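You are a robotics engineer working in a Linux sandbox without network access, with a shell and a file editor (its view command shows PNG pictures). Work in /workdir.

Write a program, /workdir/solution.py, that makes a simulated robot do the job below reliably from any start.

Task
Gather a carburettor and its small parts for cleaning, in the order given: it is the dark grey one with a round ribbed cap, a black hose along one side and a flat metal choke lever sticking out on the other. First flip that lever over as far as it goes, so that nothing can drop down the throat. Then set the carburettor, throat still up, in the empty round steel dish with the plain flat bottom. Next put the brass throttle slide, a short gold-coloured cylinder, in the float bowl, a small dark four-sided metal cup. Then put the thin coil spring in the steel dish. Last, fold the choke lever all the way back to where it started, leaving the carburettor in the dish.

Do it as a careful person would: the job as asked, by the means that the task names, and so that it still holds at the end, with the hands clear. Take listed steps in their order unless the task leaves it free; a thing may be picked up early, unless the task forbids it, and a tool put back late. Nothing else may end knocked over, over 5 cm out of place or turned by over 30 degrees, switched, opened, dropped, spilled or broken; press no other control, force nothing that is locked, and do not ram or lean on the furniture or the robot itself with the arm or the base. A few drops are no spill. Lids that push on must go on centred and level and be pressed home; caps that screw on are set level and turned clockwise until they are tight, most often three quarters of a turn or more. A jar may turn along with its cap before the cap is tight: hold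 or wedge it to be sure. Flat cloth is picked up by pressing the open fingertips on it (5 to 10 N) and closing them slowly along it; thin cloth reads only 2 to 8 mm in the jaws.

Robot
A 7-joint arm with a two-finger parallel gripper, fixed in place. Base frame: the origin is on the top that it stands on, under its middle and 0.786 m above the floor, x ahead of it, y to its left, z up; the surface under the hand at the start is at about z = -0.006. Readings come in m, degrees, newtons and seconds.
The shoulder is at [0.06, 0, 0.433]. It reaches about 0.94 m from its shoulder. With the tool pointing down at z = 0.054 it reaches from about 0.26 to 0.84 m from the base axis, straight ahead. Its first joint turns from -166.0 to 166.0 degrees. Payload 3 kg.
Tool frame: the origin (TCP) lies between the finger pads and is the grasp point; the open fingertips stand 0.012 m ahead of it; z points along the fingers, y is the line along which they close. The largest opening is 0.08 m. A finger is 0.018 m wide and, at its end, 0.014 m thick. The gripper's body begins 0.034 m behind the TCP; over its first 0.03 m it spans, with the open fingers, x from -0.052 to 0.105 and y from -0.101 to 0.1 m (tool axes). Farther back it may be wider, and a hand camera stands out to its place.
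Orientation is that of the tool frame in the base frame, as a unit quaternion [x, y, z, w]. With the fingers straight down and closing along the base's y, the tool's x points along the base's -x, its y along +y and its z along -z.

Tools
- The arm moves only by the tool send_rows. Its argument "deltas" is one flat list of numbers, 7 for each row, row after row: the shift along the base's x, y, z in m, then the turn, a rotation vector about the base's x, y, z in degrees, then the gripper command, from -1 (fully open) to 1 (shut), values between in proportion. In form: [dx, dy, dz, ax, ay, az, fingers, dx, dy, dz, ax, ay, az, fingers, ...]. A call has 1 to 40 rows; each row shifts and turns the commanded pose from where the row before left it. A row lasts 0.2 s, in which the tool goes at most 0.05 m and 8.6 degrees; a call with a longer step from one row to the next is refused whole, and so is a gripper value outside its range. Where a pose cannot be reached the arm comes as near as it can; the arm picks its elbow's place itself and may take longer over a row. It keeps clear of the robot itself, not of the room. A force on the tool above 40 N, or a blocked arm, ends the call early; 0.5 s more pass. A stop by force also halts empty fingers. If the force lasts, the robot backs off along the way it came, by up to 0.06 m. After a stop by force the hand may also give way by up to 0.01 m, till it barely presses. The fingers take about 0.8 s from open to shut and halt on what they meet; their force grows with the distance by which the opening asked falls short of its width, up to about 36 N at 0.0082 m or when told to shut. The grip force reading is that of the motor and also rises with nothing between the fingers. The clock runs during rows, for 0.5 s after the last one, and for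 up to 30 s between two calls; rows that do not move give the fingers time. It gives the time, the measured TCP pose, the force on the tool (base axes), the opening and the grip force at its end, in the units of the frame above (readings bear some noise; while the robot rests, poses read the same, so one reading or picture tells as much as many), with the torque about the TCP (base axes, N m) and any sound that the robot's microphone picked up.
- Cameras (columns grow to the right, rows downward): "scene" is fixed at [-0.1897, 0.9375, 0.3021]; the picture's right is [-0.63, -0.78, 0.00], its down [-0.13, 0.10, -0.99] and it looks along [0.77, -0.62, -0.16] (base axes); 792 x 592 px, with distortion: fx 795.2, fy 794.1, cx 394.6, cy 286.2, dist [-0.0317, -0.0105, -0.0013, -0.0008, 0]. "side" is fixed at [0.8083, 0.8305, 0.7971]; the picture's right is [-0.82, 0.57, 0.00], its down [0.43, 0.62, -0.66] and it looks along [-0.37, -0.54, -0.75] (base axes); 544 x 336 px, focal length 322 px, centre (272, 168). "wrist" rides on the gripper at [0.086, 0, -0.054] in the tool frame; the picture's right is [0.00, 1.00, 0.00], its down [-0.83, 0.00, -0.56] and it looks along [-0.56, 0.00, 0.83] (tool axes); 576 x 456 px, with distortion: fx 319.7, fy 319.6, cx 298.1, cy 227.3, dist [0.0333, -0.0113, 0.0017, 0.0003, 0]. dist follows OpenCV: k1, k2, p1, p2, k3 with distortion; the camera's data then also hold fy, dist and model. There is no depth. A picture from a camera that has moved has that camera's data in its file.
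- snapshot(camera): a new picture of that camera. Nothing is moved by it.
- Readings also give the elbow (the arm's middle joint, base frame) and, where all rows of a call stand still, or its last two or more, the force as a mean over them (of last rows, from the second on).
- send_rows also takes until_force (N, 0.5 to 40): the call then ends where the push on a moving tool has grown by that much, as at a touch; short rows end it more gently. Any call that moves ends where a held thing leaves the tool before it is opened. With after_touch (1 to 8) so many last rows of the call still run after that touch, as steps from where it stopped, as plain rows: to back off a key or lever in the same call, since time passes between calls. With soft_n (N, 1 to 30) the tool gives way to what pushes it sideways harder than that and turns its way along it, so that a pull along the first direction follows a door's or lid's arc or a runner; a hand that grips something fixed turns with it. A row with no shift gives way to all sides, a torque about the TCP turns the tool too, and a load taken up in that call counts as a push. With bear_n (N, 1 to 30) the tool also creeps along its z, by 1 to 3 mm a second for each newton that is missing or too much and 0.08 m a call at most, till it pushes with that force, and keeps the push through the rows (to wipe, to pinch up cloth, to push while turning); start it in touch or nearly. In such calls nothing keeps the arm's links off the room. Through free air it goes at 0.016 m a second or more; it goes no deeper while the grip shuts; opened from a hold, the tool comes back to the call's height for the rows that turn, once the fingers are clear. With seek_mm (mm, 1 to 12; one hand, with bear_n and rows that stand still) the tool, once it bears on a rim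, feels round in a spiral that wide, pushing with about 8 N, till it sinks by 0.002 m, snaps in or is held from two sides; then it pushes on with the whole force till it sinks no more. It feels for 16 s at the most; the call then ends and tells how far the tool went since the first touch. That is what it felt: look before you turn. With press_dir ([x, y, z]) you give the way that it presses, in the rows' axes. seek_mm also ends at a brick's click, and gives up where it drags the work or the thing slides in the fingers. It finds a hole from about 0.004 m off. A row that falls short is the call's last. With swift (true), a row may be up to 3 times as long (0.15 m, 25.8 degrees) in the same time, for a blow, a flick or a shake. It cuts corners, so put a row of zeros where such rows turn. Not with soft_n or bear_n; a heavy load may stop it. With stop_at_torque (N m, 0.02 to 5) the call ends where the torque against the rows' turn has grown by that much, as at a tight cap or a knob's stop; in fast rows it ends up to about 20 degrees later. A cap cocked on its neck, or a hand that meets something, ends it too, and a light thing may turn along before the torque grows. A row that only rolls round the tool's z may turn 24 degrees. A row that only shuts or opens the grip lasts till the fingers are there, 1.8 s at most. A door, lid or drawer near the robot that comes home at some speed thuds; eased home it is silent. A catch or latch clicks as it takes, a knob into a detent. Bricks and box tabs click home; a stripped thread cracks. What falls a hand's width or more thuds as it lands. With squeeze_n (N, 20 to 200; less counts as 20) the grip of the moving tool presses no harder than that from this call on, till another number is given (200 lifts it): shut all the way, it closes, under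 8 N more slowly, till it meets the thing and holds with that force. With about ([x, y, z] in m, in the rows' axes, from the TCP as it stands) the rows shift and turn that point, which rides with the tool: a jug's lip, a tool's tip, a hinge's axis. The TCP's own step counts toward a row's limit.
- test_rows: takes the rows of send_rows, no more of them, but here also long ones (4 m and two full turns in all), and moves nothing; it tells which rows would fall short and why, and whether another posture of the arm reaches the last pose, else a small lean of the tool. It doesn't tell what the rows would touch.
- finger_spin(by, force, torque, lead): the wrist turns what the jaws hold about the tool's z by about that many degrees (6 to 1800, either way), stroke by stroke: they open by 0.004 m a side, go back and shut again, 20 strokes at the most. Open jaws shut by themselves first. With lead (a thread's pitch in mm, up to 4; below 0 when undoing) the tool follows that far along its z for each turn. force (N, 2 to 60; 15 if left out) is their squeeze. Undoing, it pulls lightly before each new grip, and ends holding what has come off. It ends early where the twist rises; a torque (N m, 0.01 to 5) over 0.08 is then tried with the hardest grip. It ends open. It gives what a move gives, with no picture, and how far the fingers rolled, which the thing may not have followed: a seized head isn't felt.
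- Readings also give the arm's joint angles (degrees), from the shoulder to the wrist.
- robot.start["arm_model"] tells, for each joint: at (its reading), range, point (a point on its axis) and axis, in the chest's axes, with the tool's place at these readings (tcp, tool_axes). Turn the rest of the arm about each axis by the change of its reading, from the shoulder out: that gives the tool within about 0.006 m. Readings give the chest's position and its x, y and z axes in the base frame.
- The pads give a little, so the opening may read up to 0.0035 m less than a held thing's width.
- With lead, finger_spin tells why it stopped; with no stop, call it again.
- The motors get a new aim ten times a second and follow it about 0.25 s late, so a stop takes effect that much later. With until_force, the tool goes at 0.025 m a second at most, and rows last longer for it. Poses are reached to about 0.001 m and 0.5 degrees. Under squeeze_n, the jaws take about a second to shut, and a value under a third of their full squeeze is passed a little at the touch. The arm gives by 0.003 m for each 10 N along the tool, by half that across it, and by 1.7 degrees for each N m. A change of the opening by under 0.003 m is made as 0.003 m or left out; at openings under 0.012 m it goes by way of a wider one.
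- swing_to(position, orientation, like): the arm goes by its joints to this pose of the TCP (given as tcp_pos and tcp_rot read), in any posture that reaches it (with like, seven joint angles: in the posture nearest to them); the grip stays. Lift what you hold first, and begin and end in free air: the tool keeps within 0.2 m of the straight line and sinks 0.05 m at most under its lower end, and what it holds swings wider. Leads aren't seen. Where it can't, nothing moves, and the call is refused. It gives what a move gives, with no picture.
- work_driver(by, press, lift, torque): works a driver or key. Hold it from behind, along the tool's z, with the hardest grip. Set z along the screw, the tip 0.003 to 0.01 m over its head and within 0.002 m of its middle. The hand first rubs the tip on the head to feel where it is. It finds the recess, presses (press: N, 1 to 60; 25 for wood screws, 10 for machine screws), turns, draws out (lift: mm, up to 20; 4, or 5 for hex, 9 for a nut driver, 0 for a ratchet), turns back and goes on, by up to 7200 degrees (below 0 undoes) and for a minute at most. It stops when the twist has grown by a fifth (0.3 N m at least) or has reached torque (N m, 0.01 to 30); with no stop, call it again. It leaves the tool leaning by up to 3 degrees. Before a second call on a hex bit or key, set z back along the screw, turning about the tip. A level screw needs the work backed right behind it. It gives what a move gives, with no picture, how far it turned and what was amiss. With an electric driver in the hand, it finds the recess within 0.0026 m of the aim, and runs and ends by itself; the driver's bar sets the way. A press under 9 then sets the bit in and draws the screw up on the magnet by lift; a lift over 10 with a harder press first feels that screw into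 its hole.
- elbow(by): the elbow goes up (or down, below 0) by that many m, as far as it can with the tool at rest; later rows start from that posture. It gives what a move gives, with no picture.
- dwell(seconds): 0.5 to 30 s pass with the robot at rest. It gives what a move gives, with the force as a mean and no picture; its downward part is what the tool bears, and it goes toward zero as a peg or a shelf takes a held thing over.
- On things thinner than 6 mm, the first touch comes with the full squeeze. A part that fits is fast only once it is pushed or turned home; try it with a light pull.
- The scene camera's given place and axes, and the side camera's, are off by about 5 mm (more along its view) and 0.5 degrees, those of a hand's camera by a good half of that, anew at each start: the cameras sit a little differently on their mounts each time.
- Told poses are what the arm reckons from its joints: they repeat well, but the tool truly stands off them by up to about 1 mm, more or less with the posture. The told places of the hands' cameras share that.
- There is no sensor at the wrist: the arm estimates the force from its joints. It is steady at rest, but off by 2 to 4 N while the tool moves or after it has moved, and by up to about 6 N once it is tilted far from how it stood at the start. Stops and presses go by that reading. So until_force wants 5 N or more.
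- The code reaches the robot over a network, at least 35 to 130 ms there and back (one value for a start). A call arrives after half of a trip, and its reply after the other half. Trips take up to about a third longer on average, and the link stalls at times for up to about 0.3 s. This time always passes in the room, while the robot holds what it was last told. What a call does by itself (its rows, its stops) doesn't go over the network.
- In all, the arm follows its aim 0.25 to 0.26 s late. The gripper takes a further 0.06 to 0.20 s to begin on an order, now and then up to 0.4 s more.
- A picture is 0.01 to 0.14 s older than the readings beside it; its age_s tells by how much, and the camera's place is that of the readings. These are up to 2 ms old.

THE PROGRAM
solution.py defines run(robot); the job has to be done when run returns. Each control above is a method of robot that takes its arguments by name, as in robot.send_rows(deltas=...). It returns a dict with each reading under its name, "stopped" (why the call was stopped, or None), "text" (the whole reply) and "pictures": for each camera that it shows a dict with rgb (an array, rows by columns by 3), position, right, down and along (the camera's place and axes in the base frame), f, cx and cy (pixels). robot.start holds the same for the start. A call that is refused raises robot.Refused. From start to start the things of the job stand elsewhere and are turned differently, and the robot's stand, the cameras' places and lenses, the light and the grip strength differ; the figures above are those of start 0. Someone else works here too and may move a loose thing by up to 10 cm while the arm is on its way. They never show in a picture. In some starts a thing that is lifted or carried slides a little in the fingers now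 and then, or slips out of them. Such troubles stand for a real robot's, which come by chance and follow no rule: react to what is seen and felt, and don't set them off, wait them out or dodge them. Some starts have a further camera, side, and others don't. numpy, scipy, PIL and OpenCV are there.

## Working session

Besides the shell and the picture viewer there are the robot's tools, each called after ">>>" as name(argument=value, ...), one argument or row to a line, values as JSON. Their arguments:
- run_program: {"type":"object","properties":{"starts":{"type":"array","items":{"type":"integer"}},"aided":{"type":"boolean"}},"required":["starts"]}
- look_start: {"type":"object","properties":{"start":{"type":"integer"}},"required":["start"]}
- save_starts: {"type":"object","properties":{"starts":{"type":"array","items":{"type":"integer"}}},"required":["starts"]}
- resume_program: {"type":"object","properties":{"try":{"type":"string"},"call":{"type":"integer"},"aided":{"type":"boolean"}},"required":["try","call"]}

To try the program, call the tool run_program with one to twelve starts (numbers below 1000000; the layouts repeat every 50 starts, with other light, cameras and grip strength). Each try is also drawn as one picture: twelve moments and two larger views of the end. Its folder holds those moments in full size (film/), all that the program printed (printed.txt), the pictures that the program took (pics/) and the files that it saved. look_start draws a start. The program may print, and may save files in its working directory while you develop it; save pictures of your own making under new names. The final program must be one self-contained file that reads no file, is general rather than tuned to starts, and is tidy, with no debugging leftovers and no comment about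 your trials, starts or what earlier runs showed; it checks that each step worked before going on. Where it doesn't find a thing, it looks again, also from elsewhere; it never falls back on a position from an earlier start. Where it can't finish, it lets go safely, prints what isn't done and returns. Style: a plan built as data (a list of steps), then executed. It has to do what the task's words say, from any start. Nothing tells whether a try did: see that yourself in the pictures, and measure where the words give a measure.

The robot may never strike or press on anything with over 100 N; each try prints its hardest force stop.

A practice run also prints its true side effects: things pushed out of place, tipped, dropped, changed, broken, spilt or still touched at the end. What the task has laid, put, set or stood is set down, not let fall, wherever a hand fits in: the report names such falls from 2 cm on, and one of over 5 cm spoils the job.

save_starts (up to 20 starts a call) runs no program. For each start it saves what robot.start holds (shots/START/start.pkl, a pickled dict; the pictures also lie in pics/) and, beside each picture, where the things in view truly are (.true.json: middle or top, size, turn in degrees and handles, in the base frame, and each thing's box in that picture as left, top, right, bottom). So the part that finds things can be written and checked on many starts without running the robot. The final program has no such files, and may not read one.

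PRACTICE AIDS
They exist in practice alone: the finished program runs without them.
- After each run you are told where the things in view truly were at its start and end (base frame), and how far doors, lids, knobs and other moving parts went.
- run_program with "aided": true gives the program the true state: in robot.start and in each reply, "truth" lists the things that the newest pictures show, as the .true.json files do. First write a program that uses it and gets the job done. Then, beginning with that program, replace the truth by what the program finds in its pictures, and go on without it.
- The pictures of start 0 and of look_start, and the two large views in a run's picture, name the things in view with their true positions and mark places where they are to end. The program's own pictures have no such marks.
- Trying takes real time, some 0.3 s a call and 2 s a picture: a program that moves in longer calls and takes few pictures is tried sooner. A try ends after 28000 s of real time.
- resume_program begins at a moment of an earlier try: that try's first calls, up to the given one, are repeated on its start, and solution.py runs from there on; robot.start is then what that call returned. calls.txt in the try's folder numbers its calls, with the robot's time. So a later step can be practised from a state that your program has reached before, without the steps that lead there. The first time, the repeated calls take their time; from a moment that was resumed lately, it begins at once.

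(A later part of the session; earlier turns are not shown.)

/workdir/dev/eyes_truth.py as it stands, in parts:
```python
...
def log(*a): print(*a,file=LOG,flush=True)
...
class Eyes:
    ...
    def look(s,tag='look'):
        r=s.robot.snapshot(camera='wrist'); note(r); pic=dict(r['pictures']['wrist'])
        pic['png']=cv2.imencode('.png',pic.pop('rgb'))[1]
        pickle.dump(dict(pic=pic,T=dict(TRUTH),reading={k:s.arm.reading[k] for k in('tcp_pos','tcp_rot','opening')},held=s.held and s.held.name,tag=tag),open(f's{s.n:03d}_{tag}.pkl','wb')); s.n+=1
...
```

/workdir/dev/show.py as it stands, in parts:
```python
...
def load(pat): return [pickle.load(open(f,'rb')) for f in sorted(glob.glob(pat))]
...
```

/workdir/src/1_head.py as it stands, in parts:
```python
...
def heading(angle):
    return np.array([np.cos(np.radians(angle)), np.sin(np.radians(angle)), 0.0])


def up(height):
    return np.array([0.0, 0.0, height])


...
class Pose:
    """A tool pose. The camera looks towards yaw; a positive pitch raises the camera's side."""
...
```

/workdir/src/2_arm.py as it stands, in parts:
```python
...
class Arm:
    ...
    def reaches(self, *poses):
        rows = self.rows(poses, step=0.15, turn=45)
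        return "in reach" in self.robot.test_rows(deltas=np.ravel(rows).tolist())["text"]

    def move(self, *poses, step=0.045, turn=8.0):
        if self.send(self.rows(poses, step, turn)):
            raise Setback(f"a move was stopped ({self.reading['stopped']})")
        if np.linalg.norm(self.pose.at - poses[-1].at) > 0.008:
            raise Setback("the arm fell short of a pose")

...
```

```bash
cd /workdir && ls . src dev runs && wc -l src/* dev/* && cat src/1_head.py src/2_arm.py
```

```text
.:
dev
mont.py
pics
runs
shots
solution.py
src
start0
tools_list.py
v

dev:
carbH.npy
e1.py
e2.py
e3.py
e4.py
eyes_truth.py
lib0.py
show.py

runs:
003_start0
004_start27
005_start27
006_start27
006_start30
006_start38
006_start6
007_start12
007_start32
007_start5

src:
1_head.py
2_arm.py
4_job.py
5_plan.py
     95 src/1_head.py
    108 src/2_arm.py
    270 src/4_job.py
     34 src/5_plan.py
   4863 dev/carbH.npy
     15 dev/e1.py
     22 dev/e2.py
     41 dev/e3.py
     82 dev/e4.py
     71 dev/eyes_truth.py
     50 dev/lib0.py
     29 dev/show.py
   5680 total
"""Gather a carburettor and its small parts for cleaning.

The job is the list PLAN at the end of this file. Each step looks with the hand camera,
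acts, and checks its result; it is repeated a few times before the program gives up.
Lengths are in metres and angles in degrees, unless a name says mm.
"""
from dataclasses import dataclass, replace
from itertools import product
from typing import Callable

import cv2
import numpy as np
from scipy.optimize import least_squares, minimize
from scipy.spatial.transform import Rotation

# The arm: shoulder to wrist when stretched, wrist to the tool's axis and along it to the TCP.
ARM_SPAN, WRIST_OFFSET, TOOL_LENGTH = 0.719, 0.088, 0.207
YAW_RANGE = (-110, 200)          # the tool's yaw against the arm's own heading
MAX_OPENING = 0.08
TIP, PAD_HALF_WIDTH, FINGER_THICKNESS = 0.012, 0.009, 0.014
CAMERA_AT = np.array([0.086, 0.0, -0.054])
CAMERA_ALONG = np.array([-0.562, 0.0, 0.827])
TOUCH_FORCE = 6.0
HOVER = 0.09                     # height over a grip or a goal for the last look at it
TRAVEL_HEIGHT = 0.15

# The carburettor: x runs from its middle to the cap, y to the hose, z up from its foot.
THROAT = np.array([-0.007, 0.0035, 0.072])
THROAT_WIDTH = 0.032
PIVOT = np.array([0.0275, -0.014, 0.057])
LEVER_HEADING, LEVER_TRAVEL, LEVER_GRIP_RADIUS = -108.0, 50.0, 0.032
DISH_RADIUS, DISH_RIM, DISH_FLOOR = 0.075, 0.042, 0.014
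DISH_MIDDLE = np.array([-0.001, 0.009, 0.0])     # seen from the carburettor once it is in the dish
BOWL_INSIDE, BOWL_RIM = np.array([0.047, 0.042]), 0.024
SLIDE_LENGTH, SLIDE_WIDTH = 0.037, 0.017
SPRING_LENGTH, SPRING_WIDTH = 0.059, 0.0105


class Setback(Exception):
    """An attempt at a step did not work out."""


def wrap(angle):
    return (angle + 180.0) % 360.0 - 180.0


def heading(angle):
    return np.array([np.cos(np.radians(angle)), np.sin(np.radians(angle)), 0.0])


def up(height):
    return np.array([0.0, 0.0, height])


def apart(a, b):
    return float(np.hypot(a[0] - b[0], a[1] - b[1]))


def box(xs, ys, zs):
    return np.array(list(product(xs, ys, zs)), float)


@dataclass(frozen=True)
class Place:
    """Where a thing is: the middle of its foot and the heading of its long axis."""
    at: np.ndarray
    yaw: float

    def point(self, own):
        axes = np.array([heading(self.yaw), heading(self.yaw + 90), up(1)])
        return self.at + np.asarray(own) @ axes


@dataclass(frozen=True)
class Pose:
    """A tool pose. The camera looks towards yaw; a positive pitch raises the camera's side."""
    at: np.ndarray
    yaw: float
    pitch: float = 0.0
    roll: float = 0.0

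    @property
    def rotation(self):
        return Rotation.from_euler("ZXY", [self.yaw, self.roll, self.pitch + 180], degrees=True)

    def point(self, own):
        return self.at + self.rotation.apply(own)

    def moved(self, shift):
        return replace(self, at=self.at + shift)

    def putting(self, own, target):
        """The pose of the same orientation that has the tool's point `own` at `target`."""
        return self.moved(target - self.point(own))


# ---------------------------------------------------------------- moving

class Arm:
    """Moves the tool by poses and keeps the latest readings."""

    def __init__(self, robot):
        self.robot = robot
        self.reading = robot.start
        self.width = robot.start["opening"]
        self.shoulder = np.add(robot.start["chest position"], robot.start["arm_model"]["point"][1])

    @property
    def pose(self):
        upright = Rotation.from_quat(self.reading["tcp_rot"]) * Rotation.from_quat([0, 1, 0, 0])
        yaw, roll, pitch = upright.as_euler("ZXY", degrees=True)
        return Pose(np.array(self.reading["tcp_pos"]), yaw, pitch, roll)

    @property
    def opening(self):
        return self.reading["opening"]

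    def bearing(self, point):
        return np.degrees(np.arctan2(point[1] - self.shoulder[1], point[0] - self.shoulder[0]))

    def twist(self, pose):
        """The pose's yaw against the arm's heading, counted the way the last joint can turn."""
        middle = np.mean(YAW_RANGE)
        return middle + wrap(pose.yaw - self.bearing(pose.at) - middle)

    def spare_twist(self, pose):
        return min(self.twist(pose) - YAW_RANGE[0], YAW_RANGE[1] - self.twist(pose))

    def spare_reach(self, pose):
        x, y, z = pose.rotation.inv().apply(pose.at - self.shoulder)
        return ARM_SPAN - np.hypot(np.hypot(x, y) - WRIST_OFFSET, z - TOOL_LENGTH)

    def strain(self, *poses):
        """A cost for coming near the arm's limits; infinite beyond them."""
        twist, reach = min(map(self.spare_twist, poses)), min(map(self.spare_reach, poses))
        if twist < 0 or reach < 0:
            return np.inf
        return max(0.0, 25 - twist) / 25 + max(0.0, 0.008 - reach) / 0.004

    def between(self, start, end, share):
        """A pose on the way from start to end, which curves round the robot's own body."""
        def terms(pose):
            return np.array([self.bearing(pose.at), apart(pose.at, self.shoulder), pose.at[2],
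                             self.twist(pose), pose.pitch, pose.roll])
        bearing, radius, z, twist, pitch, roll = (1 - share) * terms(start) + share * terms(end)
        at = self.shoulder * [1, 1, 0] + radius * heading(bearing) + up(z)
        return Pose(at, bearing + twist, pitch, roll)

    def rows(self, poses, step, turn):
        rows, start = [], self.pose
        for end in poses:
            count = 1
            while True:
                way = [self.between(start, end, share) for share in np.linspace(0, 1, count + 1)]
                shifts = np.diff([pose.at for pose in way], axis=0)
                turns = np.array([(b.rotation * a.rotation.inv()).as_rotvec(degrees=True)
                                  for a, b in zip(way, way[1:])])
                excess = max(np.linalg.norm(shifts, axis=1).max() / step,
                             np.linalg.norm(turns, axis=1).max() / turn)
                if excess <= 1:
                    break
                count = int(np.ceil(count * excess))
            rows += [[*shift, *spin, self.fingers()] for shift, spin in zip(shifts, turns)]
            start = end
        return rows

    def fingers(self):
        return float(np.clip(1 - 2 * self.width / MAX_OPENING, -1, 1))

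    def send(self, rows, **options):
        """Runs the rows; tells whether they were stopped."""
        for first in range(0, len(rows), 40):
            self.reading = self.robot.send_rows(deltas=np.ravel(rows[first:first + 40]).tolist(), **options)
            if self.reading["stopped"]:
                return True
        return False

    def reaches(self, *poses):
        rows = self.rows(poses, step=0.15, turn=45)
        return "in reach" in self.robot.test_rows(deltas=np.ravel(rows).tolist())["text"]

    def move(self, *poses, step=0.045, turn=8.0):
        if self.send(self.rows(poses, step, turn)):
            raise Setback(f"a move was stopped ({self.reading['stopped']})")
        if np.linalg.norm(self.pose.at - poses[-1].at) > 0.008:
            raise Setback("the arm fell short of a pose")

    def feel(self, *poses, step=0.003):
        """Moves slowly until something is touched; tells whether that happened."""
        return self.send(self.rows(poses, step, turn=4.0), until_force=TOUCH_FORCE)

    def rise(self, height, step=0.03):
        self.move(self.pose.moved(up(height)), step=step)

    def route(self, pose, height):
        """The way to a pose that crosses the bench no lower than `height`."""
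        ends = [self.pose, pose]
        return [end.moved(up(height - end.at[2])) for end in ends if end.at[2] < height - 0.002] + [pose]

    def grip(self, width):
        self.width = width
        self.send([[0.0] * 6 + [self.fingers()]])
```

```bash
cd /workdir && cat src/4_job.py src/5_plan.py
```

```text
# ---------------------------------------------------------------- choosing grips

def finger_tips(opening):
    outside = opening / 2 + FINGER_THICKNESS
    return box((-PAD_HALF_WIDTH, PAD_HALF_WIDTH), (-outside, outside), (TIP,))


HAND_UNDERSIDE = np.vstack([box((-0.022, 0.022), np.linspace(-0.101, 0.101, 11), (-0.034,)),
                            box((-0.052, 0.07, 0.105), (-0.016, 0.016), (-0.04,))])


@dataclass(frozen=True)
class RodGrip:
    """A way to take a lying cylinder by its sides."""
    pose: Pose
    opening: float
    gap: float               # between the lowest fingertip and the bench
    middle: np.ndarray       # of the held cylinder, in the tool frame


def rod_grip(place, width, offset, bite, turn, pitch, roll):
    """Grips `offset` from the cylinder's middle, the pads reaching `bite` below its axis.

    `turn` is the tool's yaw against the cylinder's; the jaws straighten what is askew.
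    """
    skew = np.radians(abs(wrap(2 * turn)) / 2)
    opening = width / np.cos(skew) + 2 * PAD_HALF_WIDTH * np.tan(skew) + 0.012
    pose = Pose(np.zeros(3), place.yaw + turn, pitch, roll)
    pad_low = pose.point(box((-PAD_HALF_WIDTH, PAD_HALF_WIDTH), (0,), (TIP,)))[:, 2].min()
    tip_low = pose.point(finger_tips(opening))[:, 2].min()
    room = width / 2 - (pad_low - tip_low)
    if room < 0.003:
        return None
    gap = max(0.0005, room - bite)
    pad = np.array([-0.008 * np.sin(np.radians(pitch)), 0.0, 0.0])
    pad[2] = (tip_low - gap + width / 2 - pose.point(pad)[2]) / pose.point(up(1))[2]
    middle = pad - offset * pose.rotation.inv().apply(heading(pose.yaw))
    side = np.sign(np.cos(np.radians(turn)))
    return RodGrip(pose.putting(pad, place.point([side * offset, 0, width / 2])), opening, gap, middle)


def slide_release(bowl, grip, turn, pitch):
    """The pose that holds the slide in the bowl's mouth, the fingertips just over its rim."""
    pose = Pose(np.zeros(3), bowl.yaw + turn, pitch).putting(grip.middle, bowl.at)
    tip_low = pose.point(finger_tips(SLIDE_WIDTH))[:, 2].min()
    return pose.moved(up(bowl.at[2] + BOWL_RIM + 0.001 - tip_low))


def room_in_bowl(turn):
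    """The least play between the bowl's wall and the slide, lying at this angle in it."""
    along, across, _ = np.abs(heading(turn))
    needed = SLIDE_LENGTH * np.array([along, across]) + SLIDE_WIDTH * np.array([across, along])
    return (BOWL_INSIDE - needed).min() / 2


def spring_release(dish, carburettor, grip):
    """The pose that stands the spring's free end on the dish's floor, beside the hose."""
    tilt = 32.0
    pose = Pose(np.zeros(3), carburettor.yaw, grip.pose.pitch - tilt)
    rise = SPRING_LENGTH / 2 * np.sin(np.radians(tilt)) + SPRING_WIDTH / 2
    return pose.putting(grip.middle, Place(dish.at, carburettor.yaw).point([0.0, 0.048, DISH_FLOOR + rise]))


def lever_grip(carburettor, angle, side):
    direction = carburettor.yaw + LEVER_HEADING + angle
    return Pose(carburettor.point(PIVOT) + LEVER_GRIP_RADIUS * heading(direction) + up(0.006), direction + side)


def throat_grip(carburettor, side):
    return Pose(carburettor.point(THROAT), carburettor.yaw + side)


# ---------------------------------------------------------------- the steps

class Job:
    def __init__(self, robot):
        self.arm = Arm(robot)
        self.eyes = Eyes(robot, self.arm)

    def travel(self, pose, height=TRAVEL_HEIGHT, step=0.045):
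        self.arm.move(*self.arm.route(pose, self.eyes.bench + height), step=step)

    def crowding(self, pose, opening):
        """A cost for bringing the hand near the bench, the dish, the carburettor or the bowl."""
        points = pose.point(np.vstack([HAND_UNDERSIDE, finger_tips(opening)]))
        clearance = points[:len(HAND_UNDERSIDE), 2].min() - self.eyes.bench - 0.01
        for thing, radius, height in ((DISH, DISH_RADIUS, DISH_RIM), (BOWL, 0.036, BOWL_RIM),
                                      (CARBURETTOR, 0.062, 0.06), (CARBURETTOR, 0.026, THROAT[2])):
            if thing in self.eyes.places:
                x, y, z = (points - self.eyes.places[thing].at).T
                clearance = min(clearance, np.maximum(np.hypot(x, y) - radius, z - height).min())
        return max(0.0, 0.005 - clearance) / 0.002

    def choose(self, options, what):
        """Of (cost, way, choice), the cheapest choice whose way the arm can go."""
        for cost, way, choice in sorted(options, key=lambda option: option[0])[:40]:
            if np.isfinite(cost) and self.arm.reaches(*way):
                return choice
        raise Setback(f"the arm can't reach {what}")

    def expect_grip(self, what, width):
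        if abs(self.arm.opening - width) > 0.004:
            raise Setback(f"the {what} is not in the jaws")

    def touch_down(self, pose, what, early=0.004, late=0.006):
        """Lowers the tool until it touches, which has to be about at the pose."""
        for _ in range(2):
            self.arm.feel(pose.moved(up(-late)), step=0.002)
            if self.arm.pose.at[2] < pose.at[2] + early:
                return
        raise Setback(f"something is in the way at {what}")

    def turn_lever(self, goal):
        """Pinches the lever and swings it about its pivot, so that the carburettor stays put."""
        arm, eyes = self.arm, self.eyes
        carburettor = eyes.find(CARBURETTOR)
        angle = eyes.lever_angle()
        beyond = goal + (10 if goal else -10)

        def option(side):
            swing = [lever_grip(carburettor, a, side) for a in (angle, beyond)]
            return arm.strain(*swing) + abs(arm.twist(swing[0])) / 360, [swing[0].moved(up(HOVER)), *swing], side

        side = self.choose(map(option, (0, 180)), "the choke lever")
        arm.width = 0.024
        self.travel(lever_grip(carburettor, angle, side).moved(up(HOVER)))
        carburettor = eyes.confirm(CARBURETTOR)
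        angle = eyes.lever_angle()
        swing = [lever_grip(carburettor, a, side) for a in np.linspace(angle, beyond, 16)]
        arm.move(swing[0].moved(up(0.028)))
        if arm.feel(swing[0], step=0.005) and arm.pose.at[2] > swing[0].at[2] + 0.002:
            raise Setback("something is in the way at the choke lever")
        arm.grip(0)
        self.expect_grip("choke lever", 0.0065)
        arm.move(*swing[1:])
        arm.grip(0.024)
        arm.rise(HOVER)
        eyes.find(CARBURETTOR)
        if abs(eyes.lever_angle() - goal) > 4:
            raise Setback("the choke lever is short of its stop")

    def set_carburettor_in_dish(self):
        arm, eyes = self.arm, self.eyes
        dish = eyes.find(DISH)
        carburettor = eyes.find(CARBURETTOR)
        carry = DISH_RIM + 0.014
        bearing = arm.bearing(dish.at)
        yaw = bearing + np.clip(arm.twist(Pose(dish.at, carburettor.yaw)), -60, 150)

        def over_dish(side, height, shift=1.0):
            foot = Place(dish.at, yaw).point(up(height) - DISH_MIDDLE * [1, shift, 1])
            return throat_grip(Place(foot, yaw), side)

        def option(side):
            grip = throat_grip(carburettor, side)
            way = [grip.moved(up(HOVER)), grip, over_dish(side, carry), over_dish(side, DISH_FLOOR)]
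            return arm.strain(*way) + abs(arm.twist(grip)) / 360, way, side

        side = self.choose(map(option, (90, -90)), "the carburettor and the dish")
        arm.width = THROAT_WIDTH + 0.014
        self.travel(throat_grip(carburettor, side).moved(up(HOVER)))
        grip = throat_grip(eyes.confirm(CARBURETTOR), side)
        arm.move(grip.moved(up(0.018)))
        self.touch_down(grip, "the carburettor's throat")
        arm.rise(0.0005)
        arm.grip(0)
        self.expect_grip(CARBURETTOR.name, THROAT_WIDTH)
        eyes.take_up(CARBURETTOR)
        arm.rise(carry, step=0.015)
        arm.move(over_dish(side, carry, shift=0), step=0.03, turn=5)
        dish = eyes.confirm(DISH, within=0.12)
        self.expect_grip(CARBURETTOR.name, THROAT_WIDTH)
        arm.move(over_dish(side, carry, shift=0), step=0.02)
        arm.feel(over_dish(side, DISH_FLOOR + 0.008, shift=0), over_dish(side, DISH_FLOOR + 0.008), step=0.005)
        self.touch_down(over_dish(side, DISH_FLOOR), "the dish's floor", early=0.012)
        arm.grip(THROAT_WIDTH + 0.014)
        eyes.put_down(CARBURETTOR)
        arm.rise(HOVER)
        eyes.find(CARBURETTOR)

    def pick_rod(self, thing, width, make_grip):
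        """Takes a lying cylinder and lifts it; gives the grip that holds it."""
        arm, eyes = self.arm, self.eyes
        grip = make_grip(eyes.places[thing])
        arm.width = grip.opening
        self.travel(grip.pose.moved(up(HOVER)))
        grip = make_grip(eyes.confirm(thing))
        on_bench = grip.pose.moved(up(-grip.gap))
        arm.move(on_bench.moved(up(width + 0.006)), step=0.025)
        self.touch_down(on_bench, f"the {thing.name}")
        eyes.feel_bench(arm.pose.point(finger_tips(grip.opening))[:, 2].min())
        arm.rise(grip.gap)
        arm.grip(0)
        self.expect_grip(thing.name, width)
        eyes.take_up(thing)
        arm.rise(0.03, step=0.015)
        self.expect_grip(thing.name, width)
        return grip

    def put_slide_in_bowl(self):
        arm, eyes = self.arm, self.eyes
        bowl = eyes.find(BOWL)
        slide = eyes.find(SLIDE)

        def make_grip(place, turn, pitch, roll):
            return rod_grip(place, SLIDE_WIDTH, 0.009 * (pitch >= 20), 0.004 + 0.0015 * (pitch > 0), turn, pitch, roll)

        def releases(grip):
            for turn, tilt in product(range(0, 360, 10), (0, -10, 10, -20, 20)):
                pose = slide_release(bowl, grip, turn, grip.pose.pitch + tilt)
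                way = [pose.moved(up(HOVER / 2)), pose]
                if pose.pitch >= 0:
                    cost = abs(tilt) / 20 + max(0.0, 0.005 - room_in_bowl(turn)) / 0.002 + arm.strain(*way)
                    yield cost + self.crowding(pose, grip.opening), way, (turn, pose.pitch)

        def options():
            best_release = {}
            for end, skew, pitch, roll in product((0, 180), (0, -15, 15, -30, 30), (0, 10, 20, 30), (0, -5, 5, -10, 10)):
                grip = make_grip(slide, end + skew, pitch, roll)
                if grip:
                    if pitch not in best_release:
                        best_release[pitch] = min(cost for cost, _, _ in releases(grip))
                    way = [grip.pose.moved(up(HOVER)), grip.pose]
                    cost = abs(skew) / 15 + pitch / 30 + abs(roll) / 8 + abs(arm.twist(grip.pose)) / 720
                    cost += arm.strain(*way) + self.crowding(grip.pose, grip.opening) + best_release[pitch]
                    yield cost, way, (end + skew, pitch, roll)

        choice = self.choose(options(), "the throttle slide and the float bowl")
        grip = self.pick_rod(SLIDE, SLIDE_WIDTH, lambda place: make_grip(place, *choice))
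        turn, pitch = self.choose(releases(grip), "the float bowl")
        self.travel(slide_release(bowl, grip, turn, pitch).moved(up(HOVER / 2)), height=0.08)
        bowl = eyes.confirm(BOWL)
        self.expect_grip(SLIDE.name, SLIDE_WIDTH)
        release = slide_release(bowl, grip, turn, pitch)
        arm.move(release.moved(up(0.014)), step=0.02)
        arm.feel(release)
        arm.grip(SLIDE_WIDTH + 0.006)
        eyes.put_down(SLIDE)
        arm.rise(HOVER)
        eyes.find(BOWL)

    def put_spring_in_dish(self):
        arm, eyes = self.arm, self.eyes
        spring = eyes.find(SPRING)

        def make_grip(place, turn, pitch, roll):
            return rod_grip(place, SPRING_WIDTH, SPRING_LENGTH / 2 - 0.007, 0.005, turn, pitch, roll)

        def options():
            for end, skew, pitch, roll in product((0, 180), range(-40, 41, 10), (32, 40), (0, -4, 4)):
                grip = make_grip(spring, end + skew, pitch, roll)
                if grip:
                    way = [grip.pose.moved(up(HOVER)), grip.pose]
                    cost = abs(skew) / 15 + pitch / 30 + abs(roll) / 3 + abs(arm.twist(grip.pose)) / 720
                    yield cost + arm.strain(*way) + self.crowding(grip.pose, grip.opening), way, (end + skew, pitch, roll)

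        choice = self.choose(options(), "the spring")
        grip = self.pick_rod(SPRING, SPRING_WIDTH, lambda place: make_grip(place, *choice))
        self.travel(spring_release(eyes.places[DISH], eyes.places[CARBURETTOR], grip).moved(up(HOVER)))
        release = spring_release(eyes.confirm(DISH), eyes.confirm(CARBURETTOR), grip)
        self.expect_grip(SPRING.name, SPRING_WIDTH)
        arm.move(release.moved(up(0.06)))
        arm.feel(release, step=0.005)
        eyes.look()
        arm.grip(SPRING_WIDTH + 0.005)
        eyes.put_down(SPRING)
        arm.rise(HOVER, step=0.02)
        eyes.look()


@dataclass(frozen=True)
class Step:
    wording: str
    action: Callable
    arguments: tuple = ()


PLAN = [
    Step("flip the choke lever over", Job.turn_lever, (LEVER_TRAVEL,)),
    Step("set the carburettor in the steel dish", Job.set_carburettor_in_dish),
    Step("put the throttle slide in the float bowl", Job.put_slide_in_bowl),
    Step("put the spring in the steel dish", Job.put_spring_in_dish),
    Step("fold the choke lever back", Job.turn_lever, (0.0,)),
]
ATTEMPTS = 3


def run(robot):
    job = Job(robot)
    job.eyes.get_bearings()
    for number, step in enumerate(PLAN):
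        for _ in range(ATTEMPTS):
            try:
                step.action(job, *step.arguments)
                break
            except (Setback, robot.Refused) as trouble:
                print(f"{step.wording}: {trouble}")
                job.arm.grip(job.arm.opening + 0.012)
                job.eyes.held = None
                job.arm.rise(0.08)
        else:
            print("Not done:", "; ".join(left.wording for left in PLAN[number:]))
            return
```

```bash
cd /workdir && cat dev/eyes_truth.py dev/show.py mont.py tools_list.py; tail -20 runs/007_start5/log.txt
```

```text
import pickle
@dataclass(frozen=True)
class Thing:
    name:str
CARBURETTOR,DISH,SLIDE,BOWL,SPRING=[Thing(n) for n in ['lever-choke carburettor','steel parts dish','brass throttle slide','large float bowl','throttle spring']]
LOG=open('log.txt','w')
def log(*a): print(*a,file=LOG,flush=True)
TRUTH={}
def note(r):
    for t in r.get('truth') or []:
        o=TRUTH.get(t['name'])
        TRUTH[t['name']]=t
        if o and t['name'] in [x.name for x in (CARBURETTOR,DISH,SLIDE,BOWL,SPRING)]+['choke lever','paper offcut'] and (np.abs(np.subtract(o['centre'],t['centre'])).max()>0.0015 or abs(o.get('yaw',0)-t.get('yaw',0))>1):
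            log('        ~',t['name'],t['centre'],t.get('yaw'),t.get('tilt'),t.get('foot_top_z'),t.get('now'))
_send=Arm.send
def send(self,rows,**o):
    s=_send(self,rows,**o); r=self.reading; p=self.pose
    log(f"t{r['t']} n{len(rows)} {'feel' if o else ''} {r['tcp_pos']} ypr {p.yaw:.0f} {p.pitch:.0f} {p.roll:.0f} F{r['force']} o{r['opening']} q7 {r['joint angles'][6]} {(r['stopped'] or '')[:60]}", [l for l in r['text'].split('\n') if 'reach' in l or 'sound' in l or 'heard' in l] or '')
    note(r); return s
Arm.send=send
_reaches=Arm.reaches
def reaches(self,*p):
    ok=_reaches(self,*p)
    if not ok: log('   unreachable',np.round(p[-1].at,3),round(self.twist(p[-1])),p[-1].pitch,p[-1].roll,round(self.spare_reach(p[-1]),4),self.robot.test_rows(deltas=np.ravel(self.rows(p,0.15,45)).tolist())['text'][:300])
    return ok
Arm.reaches=reaches
class Eyes:
    def __init__(s,robot,arm):
        s.robot=robot; s.arm=arm; s.n=0; s.places={}; s.held=None; note(robot.start); s.bench=TRUTH[CARBURETTOR.name]['foot_top_z'][0]
    def look(s,tag='look'):
        r=s.robot.snapshot(camera='wrist'); note(r); pic=dict(r['pictures']['wrist'])
        pic['png']=cv2.imencode('.png',pic.pop('rgb'))[1]
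        pickle.dump(dict(pic=pic,T=dict(TRUTH),reading={k:s.arm.reading[k] for k in('tcp_pos','tcp_rot','opening')},held=s.held and s.held.name,tag=tag),open(f's{s.n:03d}_{tag}.pkl','wb')); s.n+=1
    def true(s,thing):
        t=TRUTH[thing.name]; s.places[thing]=Place(np.array(t['centre'][:2]+[t['foot_top_z'][0] if thing is CARBURETTOR else s.bench]),t['yaw']-90*(thing is CARBURETTOR)); return s.places[thing]
    def vantage(s,target,dist,twist=0,pitch=0):
        return Pose(np.zeros(3),s.arm.bearing(target)+twist,pitch).putting(CAMERA_AT+dist*CAMERA_ALONG,target)
    def goto(s,target,dist,twists=(0,90,-90,180)):
        for tw in twists:
            for d in (dist,dist+0.05,dist+0.1):
                p=s.vantage(target,d,tw)
                if apart(p.at,s.arm.shoulder)>0.25 and s.arm.spare_reach(p)>0.005 and s.arm.reaches(p):
                    s.arm.move(*s.arm.route(p,s.bench+TRAVEL_HEIGHT)); return
    def get_bearings(s):
        a=s.arm; p=a.pose; b=a.bearing(p.at)
        for tw in (-90,0,90,180):
            a.move(Pose(np.array([p.at[0],p.at[1],0.33]),b+tw)); s.look('pan')
        c=s.true(CARBURETTOR)
        for tw in (180,90,0):
            s.goto(c.at+up(0.05),0.22,(tw,)); s.look('calib')
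        for k,r in enumerate((0.29,0.5,0.7)):
            n=np.degrees(0.3/(r+0.05))
            for j in (-2,-1,0,1,2)[::1-2*(k%2)]:
                b=a.bearing(c.at)+j*n
                if apart(a.shoulder+(r+0.05)*heading(b),c.at)<0.5:
                    a.move(Pose(a.shoulder*[1,1,0]+r*heading(b)+up(0.25),b)); s.look('survey')
        for t in (DISH,SLIDE,BOWL,SPRING): s.true(t)
    def find(s,thing):
        for _ in range(2):
            old=s.true(thing); s.arm.width=MAX_OPENING
            s.goto(old.at+up(0.05 if thing is CARBURETTOR else 0.02),0.26 if thing is DISH else 0.22); s.look('find_'+thing.name.split()[-1])
            if apart(s.true(thing).at,old.at)<0.01: break
        return s.places[thing]
    def confirm(s,thing,within=0.012):
        old=s.places[thing]; s.look('confirm_'+thing.name.split()[-1])
        if apart(s.true(thing).at,old.at)>within and not s.held: raise Setback(thing.name+' moved')
        return s.places[thing]
    def lever_angle(s): return TRUTH['choke lever']['now']
    def take_up(s,t): s.held=t
    def put_down(s,t): s.held=None
    def feel_bench(s,z): log('   bench felt',round(z-s.bench,4))
import sys,glob,pickle,cv2,numpy as np
sys.path.insert(0,'/workdir')
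from mont import mont
def load(pat): return [pickle.load(open(f,'rb')) for f in sorted(glob.glob(pat))]
def bgr(d): return np.ascontiguousarray(d['pic']['rgb'][:,:,::-1])
def crop(d,h=110,k=2.5):
    im=bgr(d); cx,cy=int(d['pic']['cx']),int(d['pic']['cy'])
    return cv2.resize(im[cy-h:cy+h,cx-h:cx+h],None,fx=k,fy=k,interpolation=cv2.INTER_CUBIC)
def gam(im,g=0.6): return (255*(im/255.)**g).astype(np.uint8)
def project(pic,P):
    d=np.asarray(P,float)-pic['position']; z=d@pic['along']
    x=d@pic['right']/z; y=d@pic['down']/z
    k1,k2,p1,p2,k3=pic.get('dist',np.zeros(5)); r2=x*x+y*y; k=1+r2*(k1+r2*(k2+r2*k3))
    return np.stack([pic['cx']+pic['f']*(x*k+2*p1*x*y+p2*(r2+2*x*x)),pic['cy']+pic.get('fy',pic['f'])*(y*k+p1*(r2+2*y*y)+2*p2*x*y)],-1)
def ortho(pic,c,yaw,z,half,res):
    n=int(round(half/res)); a=np.arange(-n,n+1)*res; U,V=np.meshgrid(a,-a); t=np.radians(yaw)
    P=np.stack([c[0]+U*np.cos(t)-V*np.sin(t),c[1]+U*np.sin(t)+V*np.cos(t),np.full_like(U,z)],-1)
    uv=project(pic,P).astype(np.float32)
    return cv2.remap(np.ascontiguousarray(pic['rgb'][:,:,::-1]),uv[...,0],uv[...,1],cv2.INTER_CUBIC)
def grid(im,res,step=0.01):
    n=im.shape[0]//2; o=im.copy(); k=int(n*res/step)
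    for i in range(-k,k+1):
        p=int(round(n+i*step/res)); col=(0,0,255) if i==0 else (0,255,255)
        cv2.line(o,(p,0),(p,2*n),col,1); cv2.line(o,(0,p),(2*n,p),col,1)
    o=cv2.addWeighted(o,0.3,im,0.7,0)
    for i in range(-k,k+1):
        p=int(round(n+i*step/res))
        cv2.putText(o,str(int(round(i*step*1000))),(p+1,12),0,0.4,(255,255,255)); cv2.putText(o,str(int(round(-i*step*1000))),(1,p-2),0,0.4,(255,255,255))
    return o
import sys,cv2,numpy as np
def mont(ims,cols,out,w=None):
    ims=[cv2.imread(i) if isinstance(i,str) else i for i in ims]
    if w: ims=[cv2.resize(i,(w,int(i.shape[0]*w/i.shape[1])),interpolation=cv2.INTER_AREA if w<i.shape[1] else cv2.INTER_CUBIC) for i in ims]
    H=max(i.shape[0] for i in ims);W=max(i.shape[1] for i in ims)
    rows=(len(ims)+cols-1)//cols
    M=np.zeros((rows*H,cols*W,3),np.uint8)
    for k,i in enumerate(ims):
        if i.ndim==2: i=np.dstack([i]*3)
        M[k//cols*H:k//cols*H+i.shape[0],k%cols*W:k%cols*W+i.shape[1]]=i
    cv2.imwrite(out,M)
if __name__=='__main__':
    mont(sys.argv[4:],int(sys.argv[2]),sys.argv[1],int(sys.argv[3]) or None)
import json,pickle,glob
import numpy as np
def truth(s):
    T={}
    for f in glob.glob(f'shots/{s}/pics/*.true.json'):
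        for t in json.load(open(f))['things']: T[t['name']]=t
    return T
if __name__=='__main__':
  names=set()
  for s in range(40):
    T=truth(s); names|=set(T)
    d=pickle.load(open(f'shots/{s}/start.pkl','rb'))
    print(s,d['tcp_pos'],d['tcp_rot'],list(d['pictures']),d['pictures']['scene']['position'],d['pictures']['scene']['along'],d['pictures']['scene']['rgb'].shape)
    for n in ['lever-choke carburettor','steel parts dish','brass throttle slide','large float bowl','throttle spring']:
        t=T.get(n)
        print('    ',n[:12],t and (t['centre'],t['size'],t['yaw'],t['tilt'],t['foot_top_z']))
    t=T.get('choke lever'); print('    ',t and {k:t[k] for k in t if k not in('name','box','moves')})
  print(names)
t1.6 n5  [0.2873, 0.3309, 0.3303] ypr -35 -0 0 F[-0.9, -1.0, -1.0] o0.08 q7 89.4  
t4.6 n12  [0.2872, 0.3311, 0.3293] ypr 56 0 -0 F[-1.5, -0.7, -0.7] o0.08 q7 2.8  
t7.7 n12  [0.2871, 0.3308, 0.3306] ypr 145 0 0 F[-0.3, -0.6, 0.9] o0.08 q7 -82.3  
t10.8 n12  [0.2868, 0.3306, 0.3306] ypr -124 -0 0 F[-0.7, -0.9, 0.7] o0.08 q7 -167.3  
t12.8 n5  [0.3765, 0.4264, 0.1704] ypr -127 0 -0 F[-1.0, -0.7, 0.0] o0.08 q7 -200.2  
t15.9 n12  [0.3844, 0.3736, 0.1705] ypr 143 -0 0 F[-1.1, -0.8, 0.1] o0.08 q7 -125.3  
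t19.1 n12  [0.3315, 0.366, 0.1703] ypr 53 0 0 F[-0.9, -0.9, 0.2] o0.08 q7 -41.2  
t21.8 n10  [0.3497, 0.0137, 0.25] ypr 3 0 0 F[-0.5, -0.1, 0.1] o0.08 q7 -38.4  
t23.1 n7  [0.3364, 0.0859, 0.2502] ypr 17 0 -0 F[-0.5, 0.3, 0.5] o0.08 q7 -39.6  ["out of reach, approached as far as the arm can: row 3 (row 3: the arm would meet the robot's body; short by 0.037 m and 7.0 degrees)"]
```

```bash
cd /workdir && python3 - <<'E'
import re
s=open('dev/eyes_truth.py').read()
s=s.replace("""                    a.move(Pose(a.shoulder*[1,1,0]+r*heading(b)+up(0.25),b)); s.look('survey')""",
"""                    for dr in (0,0.03,0.06):
                        p=Pose(a.shoulder*[1,1,0]+(r+dr)*heading(b)+up(0.25),b)
                        if a.reaches(p):
                            try: a.move(p)
                            except Setback as e: log('   survey',e)
                            s.look('survey'); break""")
open('dev/eyes_truth.py','w').write(s)
E
cat > build_aided.sh <<'E'
cat src/1_head.py src/2_arm.py dev/eyes_truth.py src/4_job.py src/5_plan.py > solution.py
E
sh build_aided.sh; cat runs/007_start12/log.txt | cut -c1-150 | head -60; python3 -c "
import pickle;d=pickle.load(open('shots/5/start.pkl','rb'));print(d['arm_model'],d['joint angles'],d['elbow'])"
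```

```text
t3.6 n15  [0.483, -0.2045, 0.3294] ypr -116 -0 -0 F[1.0, 0.0, 0.2] o0.0801 q7 90.4  
t6.6 n12  [0.4821, -0.2043, 0.3293] ypr -26 0 0 F[1.5, 0.7, 0.2] o0.0801 q7 -0.2  
t9.6 n12  [0.482, -0.2045, 0.3304] ypr 64 -0 -0 F[0.6, 0.3, 0.0] o0.0801 q7 -89.5  
t12.6 n12  [0.482, -0.204, 0.3307] ypr 154 0 0 F[1.2, -1.0, -0.1] o0.0801 q7 -178.5  
t14.6 n6  [0.5557, -0.0407, 0.1747] ypr 175 -0 0 F[0.5, -0.3, -1.1] o0.0801 q7 -181.1  
t17.6 n12  [0.5154, -0.0761, 0.1748] ypr 85 -0 -0 F[0.8, 0.4, -1.6] o0.0801 q7 -105.0  
t20.7 n12  [0.4802, -0.0348, 0.1747] ypr -4 0 0 F[0.4, 0.0, -0.5] o0.0801 q7 -19.4  
t23.1 n9  [0.2244, -0.2388, 0.2506] ypr -55 -0 0 F[0.7, -0.4, -0.7] o0.0801 q7 30.3  
t25.1 n7  [0.3487, -0.0234, 0.2497] ypr -4 0 -0 F[0.5, -1.7, -1.8] o0.0801 q7 24.1  
t27.1 n7  [0.2627, 0.2083, 0.2497] ypr 45 0 0 F[0.1, -0.4, -0.9] o0.0801 q7 25.2  
t28.9 n6  [0.5069, 0.2229, 0.2492] ypr 27 0 1 F[1.9, 1.0, 0.5] o0.0801 q7 -19.1  
t30.9 n7  [0.5581, -0.0415, 0.2507] ypr -5 -0 -0 F[-0.4, 1.1, -0.9] o0.0801 q7 -23.2  
t33.0 n7  [0.4645, -0.2934, 0.2497] ypr -36 -0 -0 F[0.0, 0.5, 0.1] o0.0801 q7 -27.8  
t34.8 n5  [0.6793, -0.3255, 0.2503] ypr -28 -0 -0 F[0.3, 0.2, -1.4] o0.0801 q7 -22.1  
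t36.8 n7  [0.7584, -0.0578, 0.2502] ypr -5 0 -0 F[0.6, 0.7, 0.2] o0.0801 q7 -20.2  
t38.8 n7  [0.725, 0.2188, 0.2503] ypr 18 -0 0 F[0.5, 0.1, -0.7] o0.0801 q7 -18.5  
t41.4 n9  [0.4802, -0.0353, 0.1748] ypr -5 0 -0 F[2.6, 0.2, 0.0] o0.0801 q7 -30.5  
t42.6 n2  [0.5611, -0.0178, 0.1496] ypr -14 0 0 F[0.0, 0.0, -1.5] o0.024 q7 -22.0  
t43.6 n2  [0.561, -0.0167, 0.0887] ypr -14 0 0 F[0.8, -1.2, 0.1] o0.024 q7 -28.6  
t45.3 n6 feel [0.561, -0.0177, 0.0595] ypr -14 0 0 F[-0.5, 0.1, -0.5] o0.024 q7 -31.1  
t46.5 n1  [0.5612, -0.0177, 0.0595] ypr -14 0 0 F[-0.8, 0.3, -0.2] o0.0059 q7 -31.0  
t50.0 n15  [0.5522, 0.0134, 0.0597] ypr 46 -0 -0 F[-0.1, 0.8, -0.1] o0.0059 q7 -81.8  
        ~ choke lever [0.545, 0.006, 0.055] None None None 50.0
        ~ lever-choke carburettor [0.519, -0.038, 0.033] -171.0 90 [-0.003, 0.07] None
t51.0 n1  [0.5523, 0.0133, 0.0597] ypr 46 -0 -0 F[0.4, -1.1, -0.1] o0.024 q7 -81.8  
t52.1 n3  [0.5523, 0.0135, 0.1506] ypr 46 -0 -0 F[0.2, -0.1, -1.2] o0.024 q7 -72.5  
t54.1 n7  [0.4813, -0.035, 0.1742] ypr -5 -0 0 F[-0.3, -0.9, -0.9] o0.0801 q7 -32.1  
t55.7 n4  [0.6432, 0.023, 0.1786] ypr 2 0 -0 F[-0.5, 0.4, 0.1] o0.0801 q7 -27.5  
t57.3 n4  [0.4816, -0.0351, 0.175] ypr -5 0 -0 F[0.2, 0.7, -0.8] o0.0801 q7 -31.0  
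t58.3 n2  [0.5166, -0.0455, 0.1586] ypr 9 0 0 F[-0.1, 0.8, 0.3] o0.046 q7 -47.0  
t59.4 n2  [0.5167, -0.0452, 0.0874] ypr 9 -0 0 F[-0.8, 0.3, 1.0] o0.046 q7 -57.8  
t62.3 n13 feel [0.5176, -0.0451, 0.0692] ypr 9 -0 0 F[-0.3, 0.1, 1.6] o0.046 q7 -60.0 stopped in row 12: the force on the tool changed by as much  
t63.1 n1  [0.5167, -0.0455, 0.0693] ypr 9 -0 0 F[0.6, 1.8, 0.3] o0.046 q7 -60.1  
t64.3 n1  [0.5167, -0.0453, 0.0693] ypr 9 -0 0 F[-0.3, 3.2, 0.8] o0.031 q7 -60.1  
t65.7 n4  [0.516, -0.0454, 0.1256] ypr 9 -0 0 F[-0.6, 1.1, -3.7] o0.031 q7 -52.0  
        ~ choke lever [0.544, 0.005, 0.111] None None None 50.0
        ~ lever-choke carburettor [0.519, -0.038, 0.09] -171.0 90 [0.054, 0.126] None
t67.6 n7  [0.7009, 0.0189, 0.1242] ypr 9 0 -0 F[-0.4, -0.8, -5.8] o0.031 q7 -33.6  
        ~ choke lever [0.728, 0.07, 0.109] None None None 50.0
        ~ lever-choke carburettor [0.703, 0.026, 0.088] -171.0 90 [0.052, 0.125] None
t68.4 n1  [0.7004, 0.0178, 0.125] ypr 9 -0 -0 F[-0.2, 0.6, -6.2] o0.031 q7 -33.3  
t70.8 n9 feel [0.7095, 0.0207, 0.0914] ypr 9 0 -0 F[-0.6, 0.0, -4.0] o0.031 q7 -33.1  
        ~ choke lever [0.737, 0.072, 0.077] None None None 50.0
        ~ lever-choke carburettor [0.712, 0.028, 0.055] -171.0 90 [0.019, 0.092] None
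t73.0 n8 feel [0.7098, 0.0196, 0.0832] ypr 9 0 0 F[-0.8, 0.2, -2.3] o0.031 q7 -33.2 stopped in row 8: the force on the tool changed by as much a 
        ~ choke lever [0.738, 0.071, 0.068] None None None 50.0
        ~ lever-choke carburettor [0.712, 0.027, 0.047] -171.0 90 [0.011, 0.084] None
t74.0 n1  [0.7099, 0.0197, 0.0833] ypr 9 -0 -0 F[-0.2, 0.2, 0.2] o0.046 q7 -33.6  
t75.3 n4  [0.7093, 0.0202, 0.1726] ypr 9 0 0 F[0.4, 0.6, -1.1] o0.046 q7 -30.6  
t76.6 n1  [0.675, 0.0253, 0.1898] ypr 2 0 0 F[0.9, 0.7, 0.2] o0.0801 q7 -24.7  
t79.2 n10  [0.3175, 0.0916, 0.1441] ypr 20 0 -0 F[-0.8, 0.1, 0.0] o0.0801 q7 -45.7  
t82.1 n11  [0.3385, -0.0593, 0.1453] ypr 85 -0 0 F[0.2, 0.2, 0.6] o0.0801 q7 -137.8  
t87.2 n21  [0.3414, -0.021, 0.1031] ypr -68 0 -0 F[0.6, 0.0, -1.6] o0.029 q7 -9.4  
t88.7 n3  [0.341, -0.022, 0.0321] ypr -68 -0 0 F[-0.1, -1.1, -0.3] o0.029 q7 -25.5  
t92.0 n15 feel [0.3411, -0.0216, 0.0098] ypr -68 0 -0 F[0.1, 0.9, 1.2] o0.029 q7 -26.7 stopped in row 14: the force on the tool changed by as much  
   bench felt 0.0007
t92.8 n1  [0.3407, -0.0219, 0.0142] ypr -68 0 -0 F[1.5, 0.8, -0.8] o0.029 q7 -26.3  
t93.9 n1  [0.3407, -0.0219, 0.0142] ypr -68 0 -0 F[1.4, 0.6, -0.8] o0.0158 q7 -26.3  
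t95.1 n3  [0.3406, -0.0222, 0.0442] ypr -68 0 -0 F[1.2, 0.1, -2.3] o0.0158 q7 -23.2  
        ~ brass throttle slide [0.341, -0.022, 0.036] 112.0 0 [0.028, 0.044] None
{'at': [55.5, 1.22, -0.01, 156.09, -0.02, 22.7, 55.49], 'range': [[-164.0, 164.0], [-99.0, 99.0], [-164.0, 164.0], [6.0, 174.0], [-164.0, 164.0], [-33.0, 179.0], [-209.0, 119.0]], 'point': [[0.06, 0.0, 0.0], [0.06, 0.0, 0.0], [0.0638, 0.0056, 0.316], [0.1105, 0.0735, 0.3142], [0.2376, 0.2583, -0.0082], [0.2376, 0.2583, -0.0082], [0.2874, 0.3308, -0.1153]], 'axis': [[0.0, 0.0, 1.0], [-0.8241, 0.5664, 0.0], [0.0121, 0.0176, 0.9998], [-0.8241, 0.5665, 0.0], [0.2185, 0.3179, -0.9226], [-0.8242, 0.5663, -0.0001], [0.0, -0.0002, -1.0]], 'slides': [False, False, False, False, False, False, False], 'tcp': [0.2874, 0.3308, -0.2153], 'tool_axes': [[-1.0, -0.0002, 0.0], [-0.0002, 1.0, -0.0002], [0.0, -0.0002, -1.0]]} [55.5, 1.2, 0.0, 156.1, 0.0, 22.7, 55.5] [0.111, 0.074, 0.747]
```

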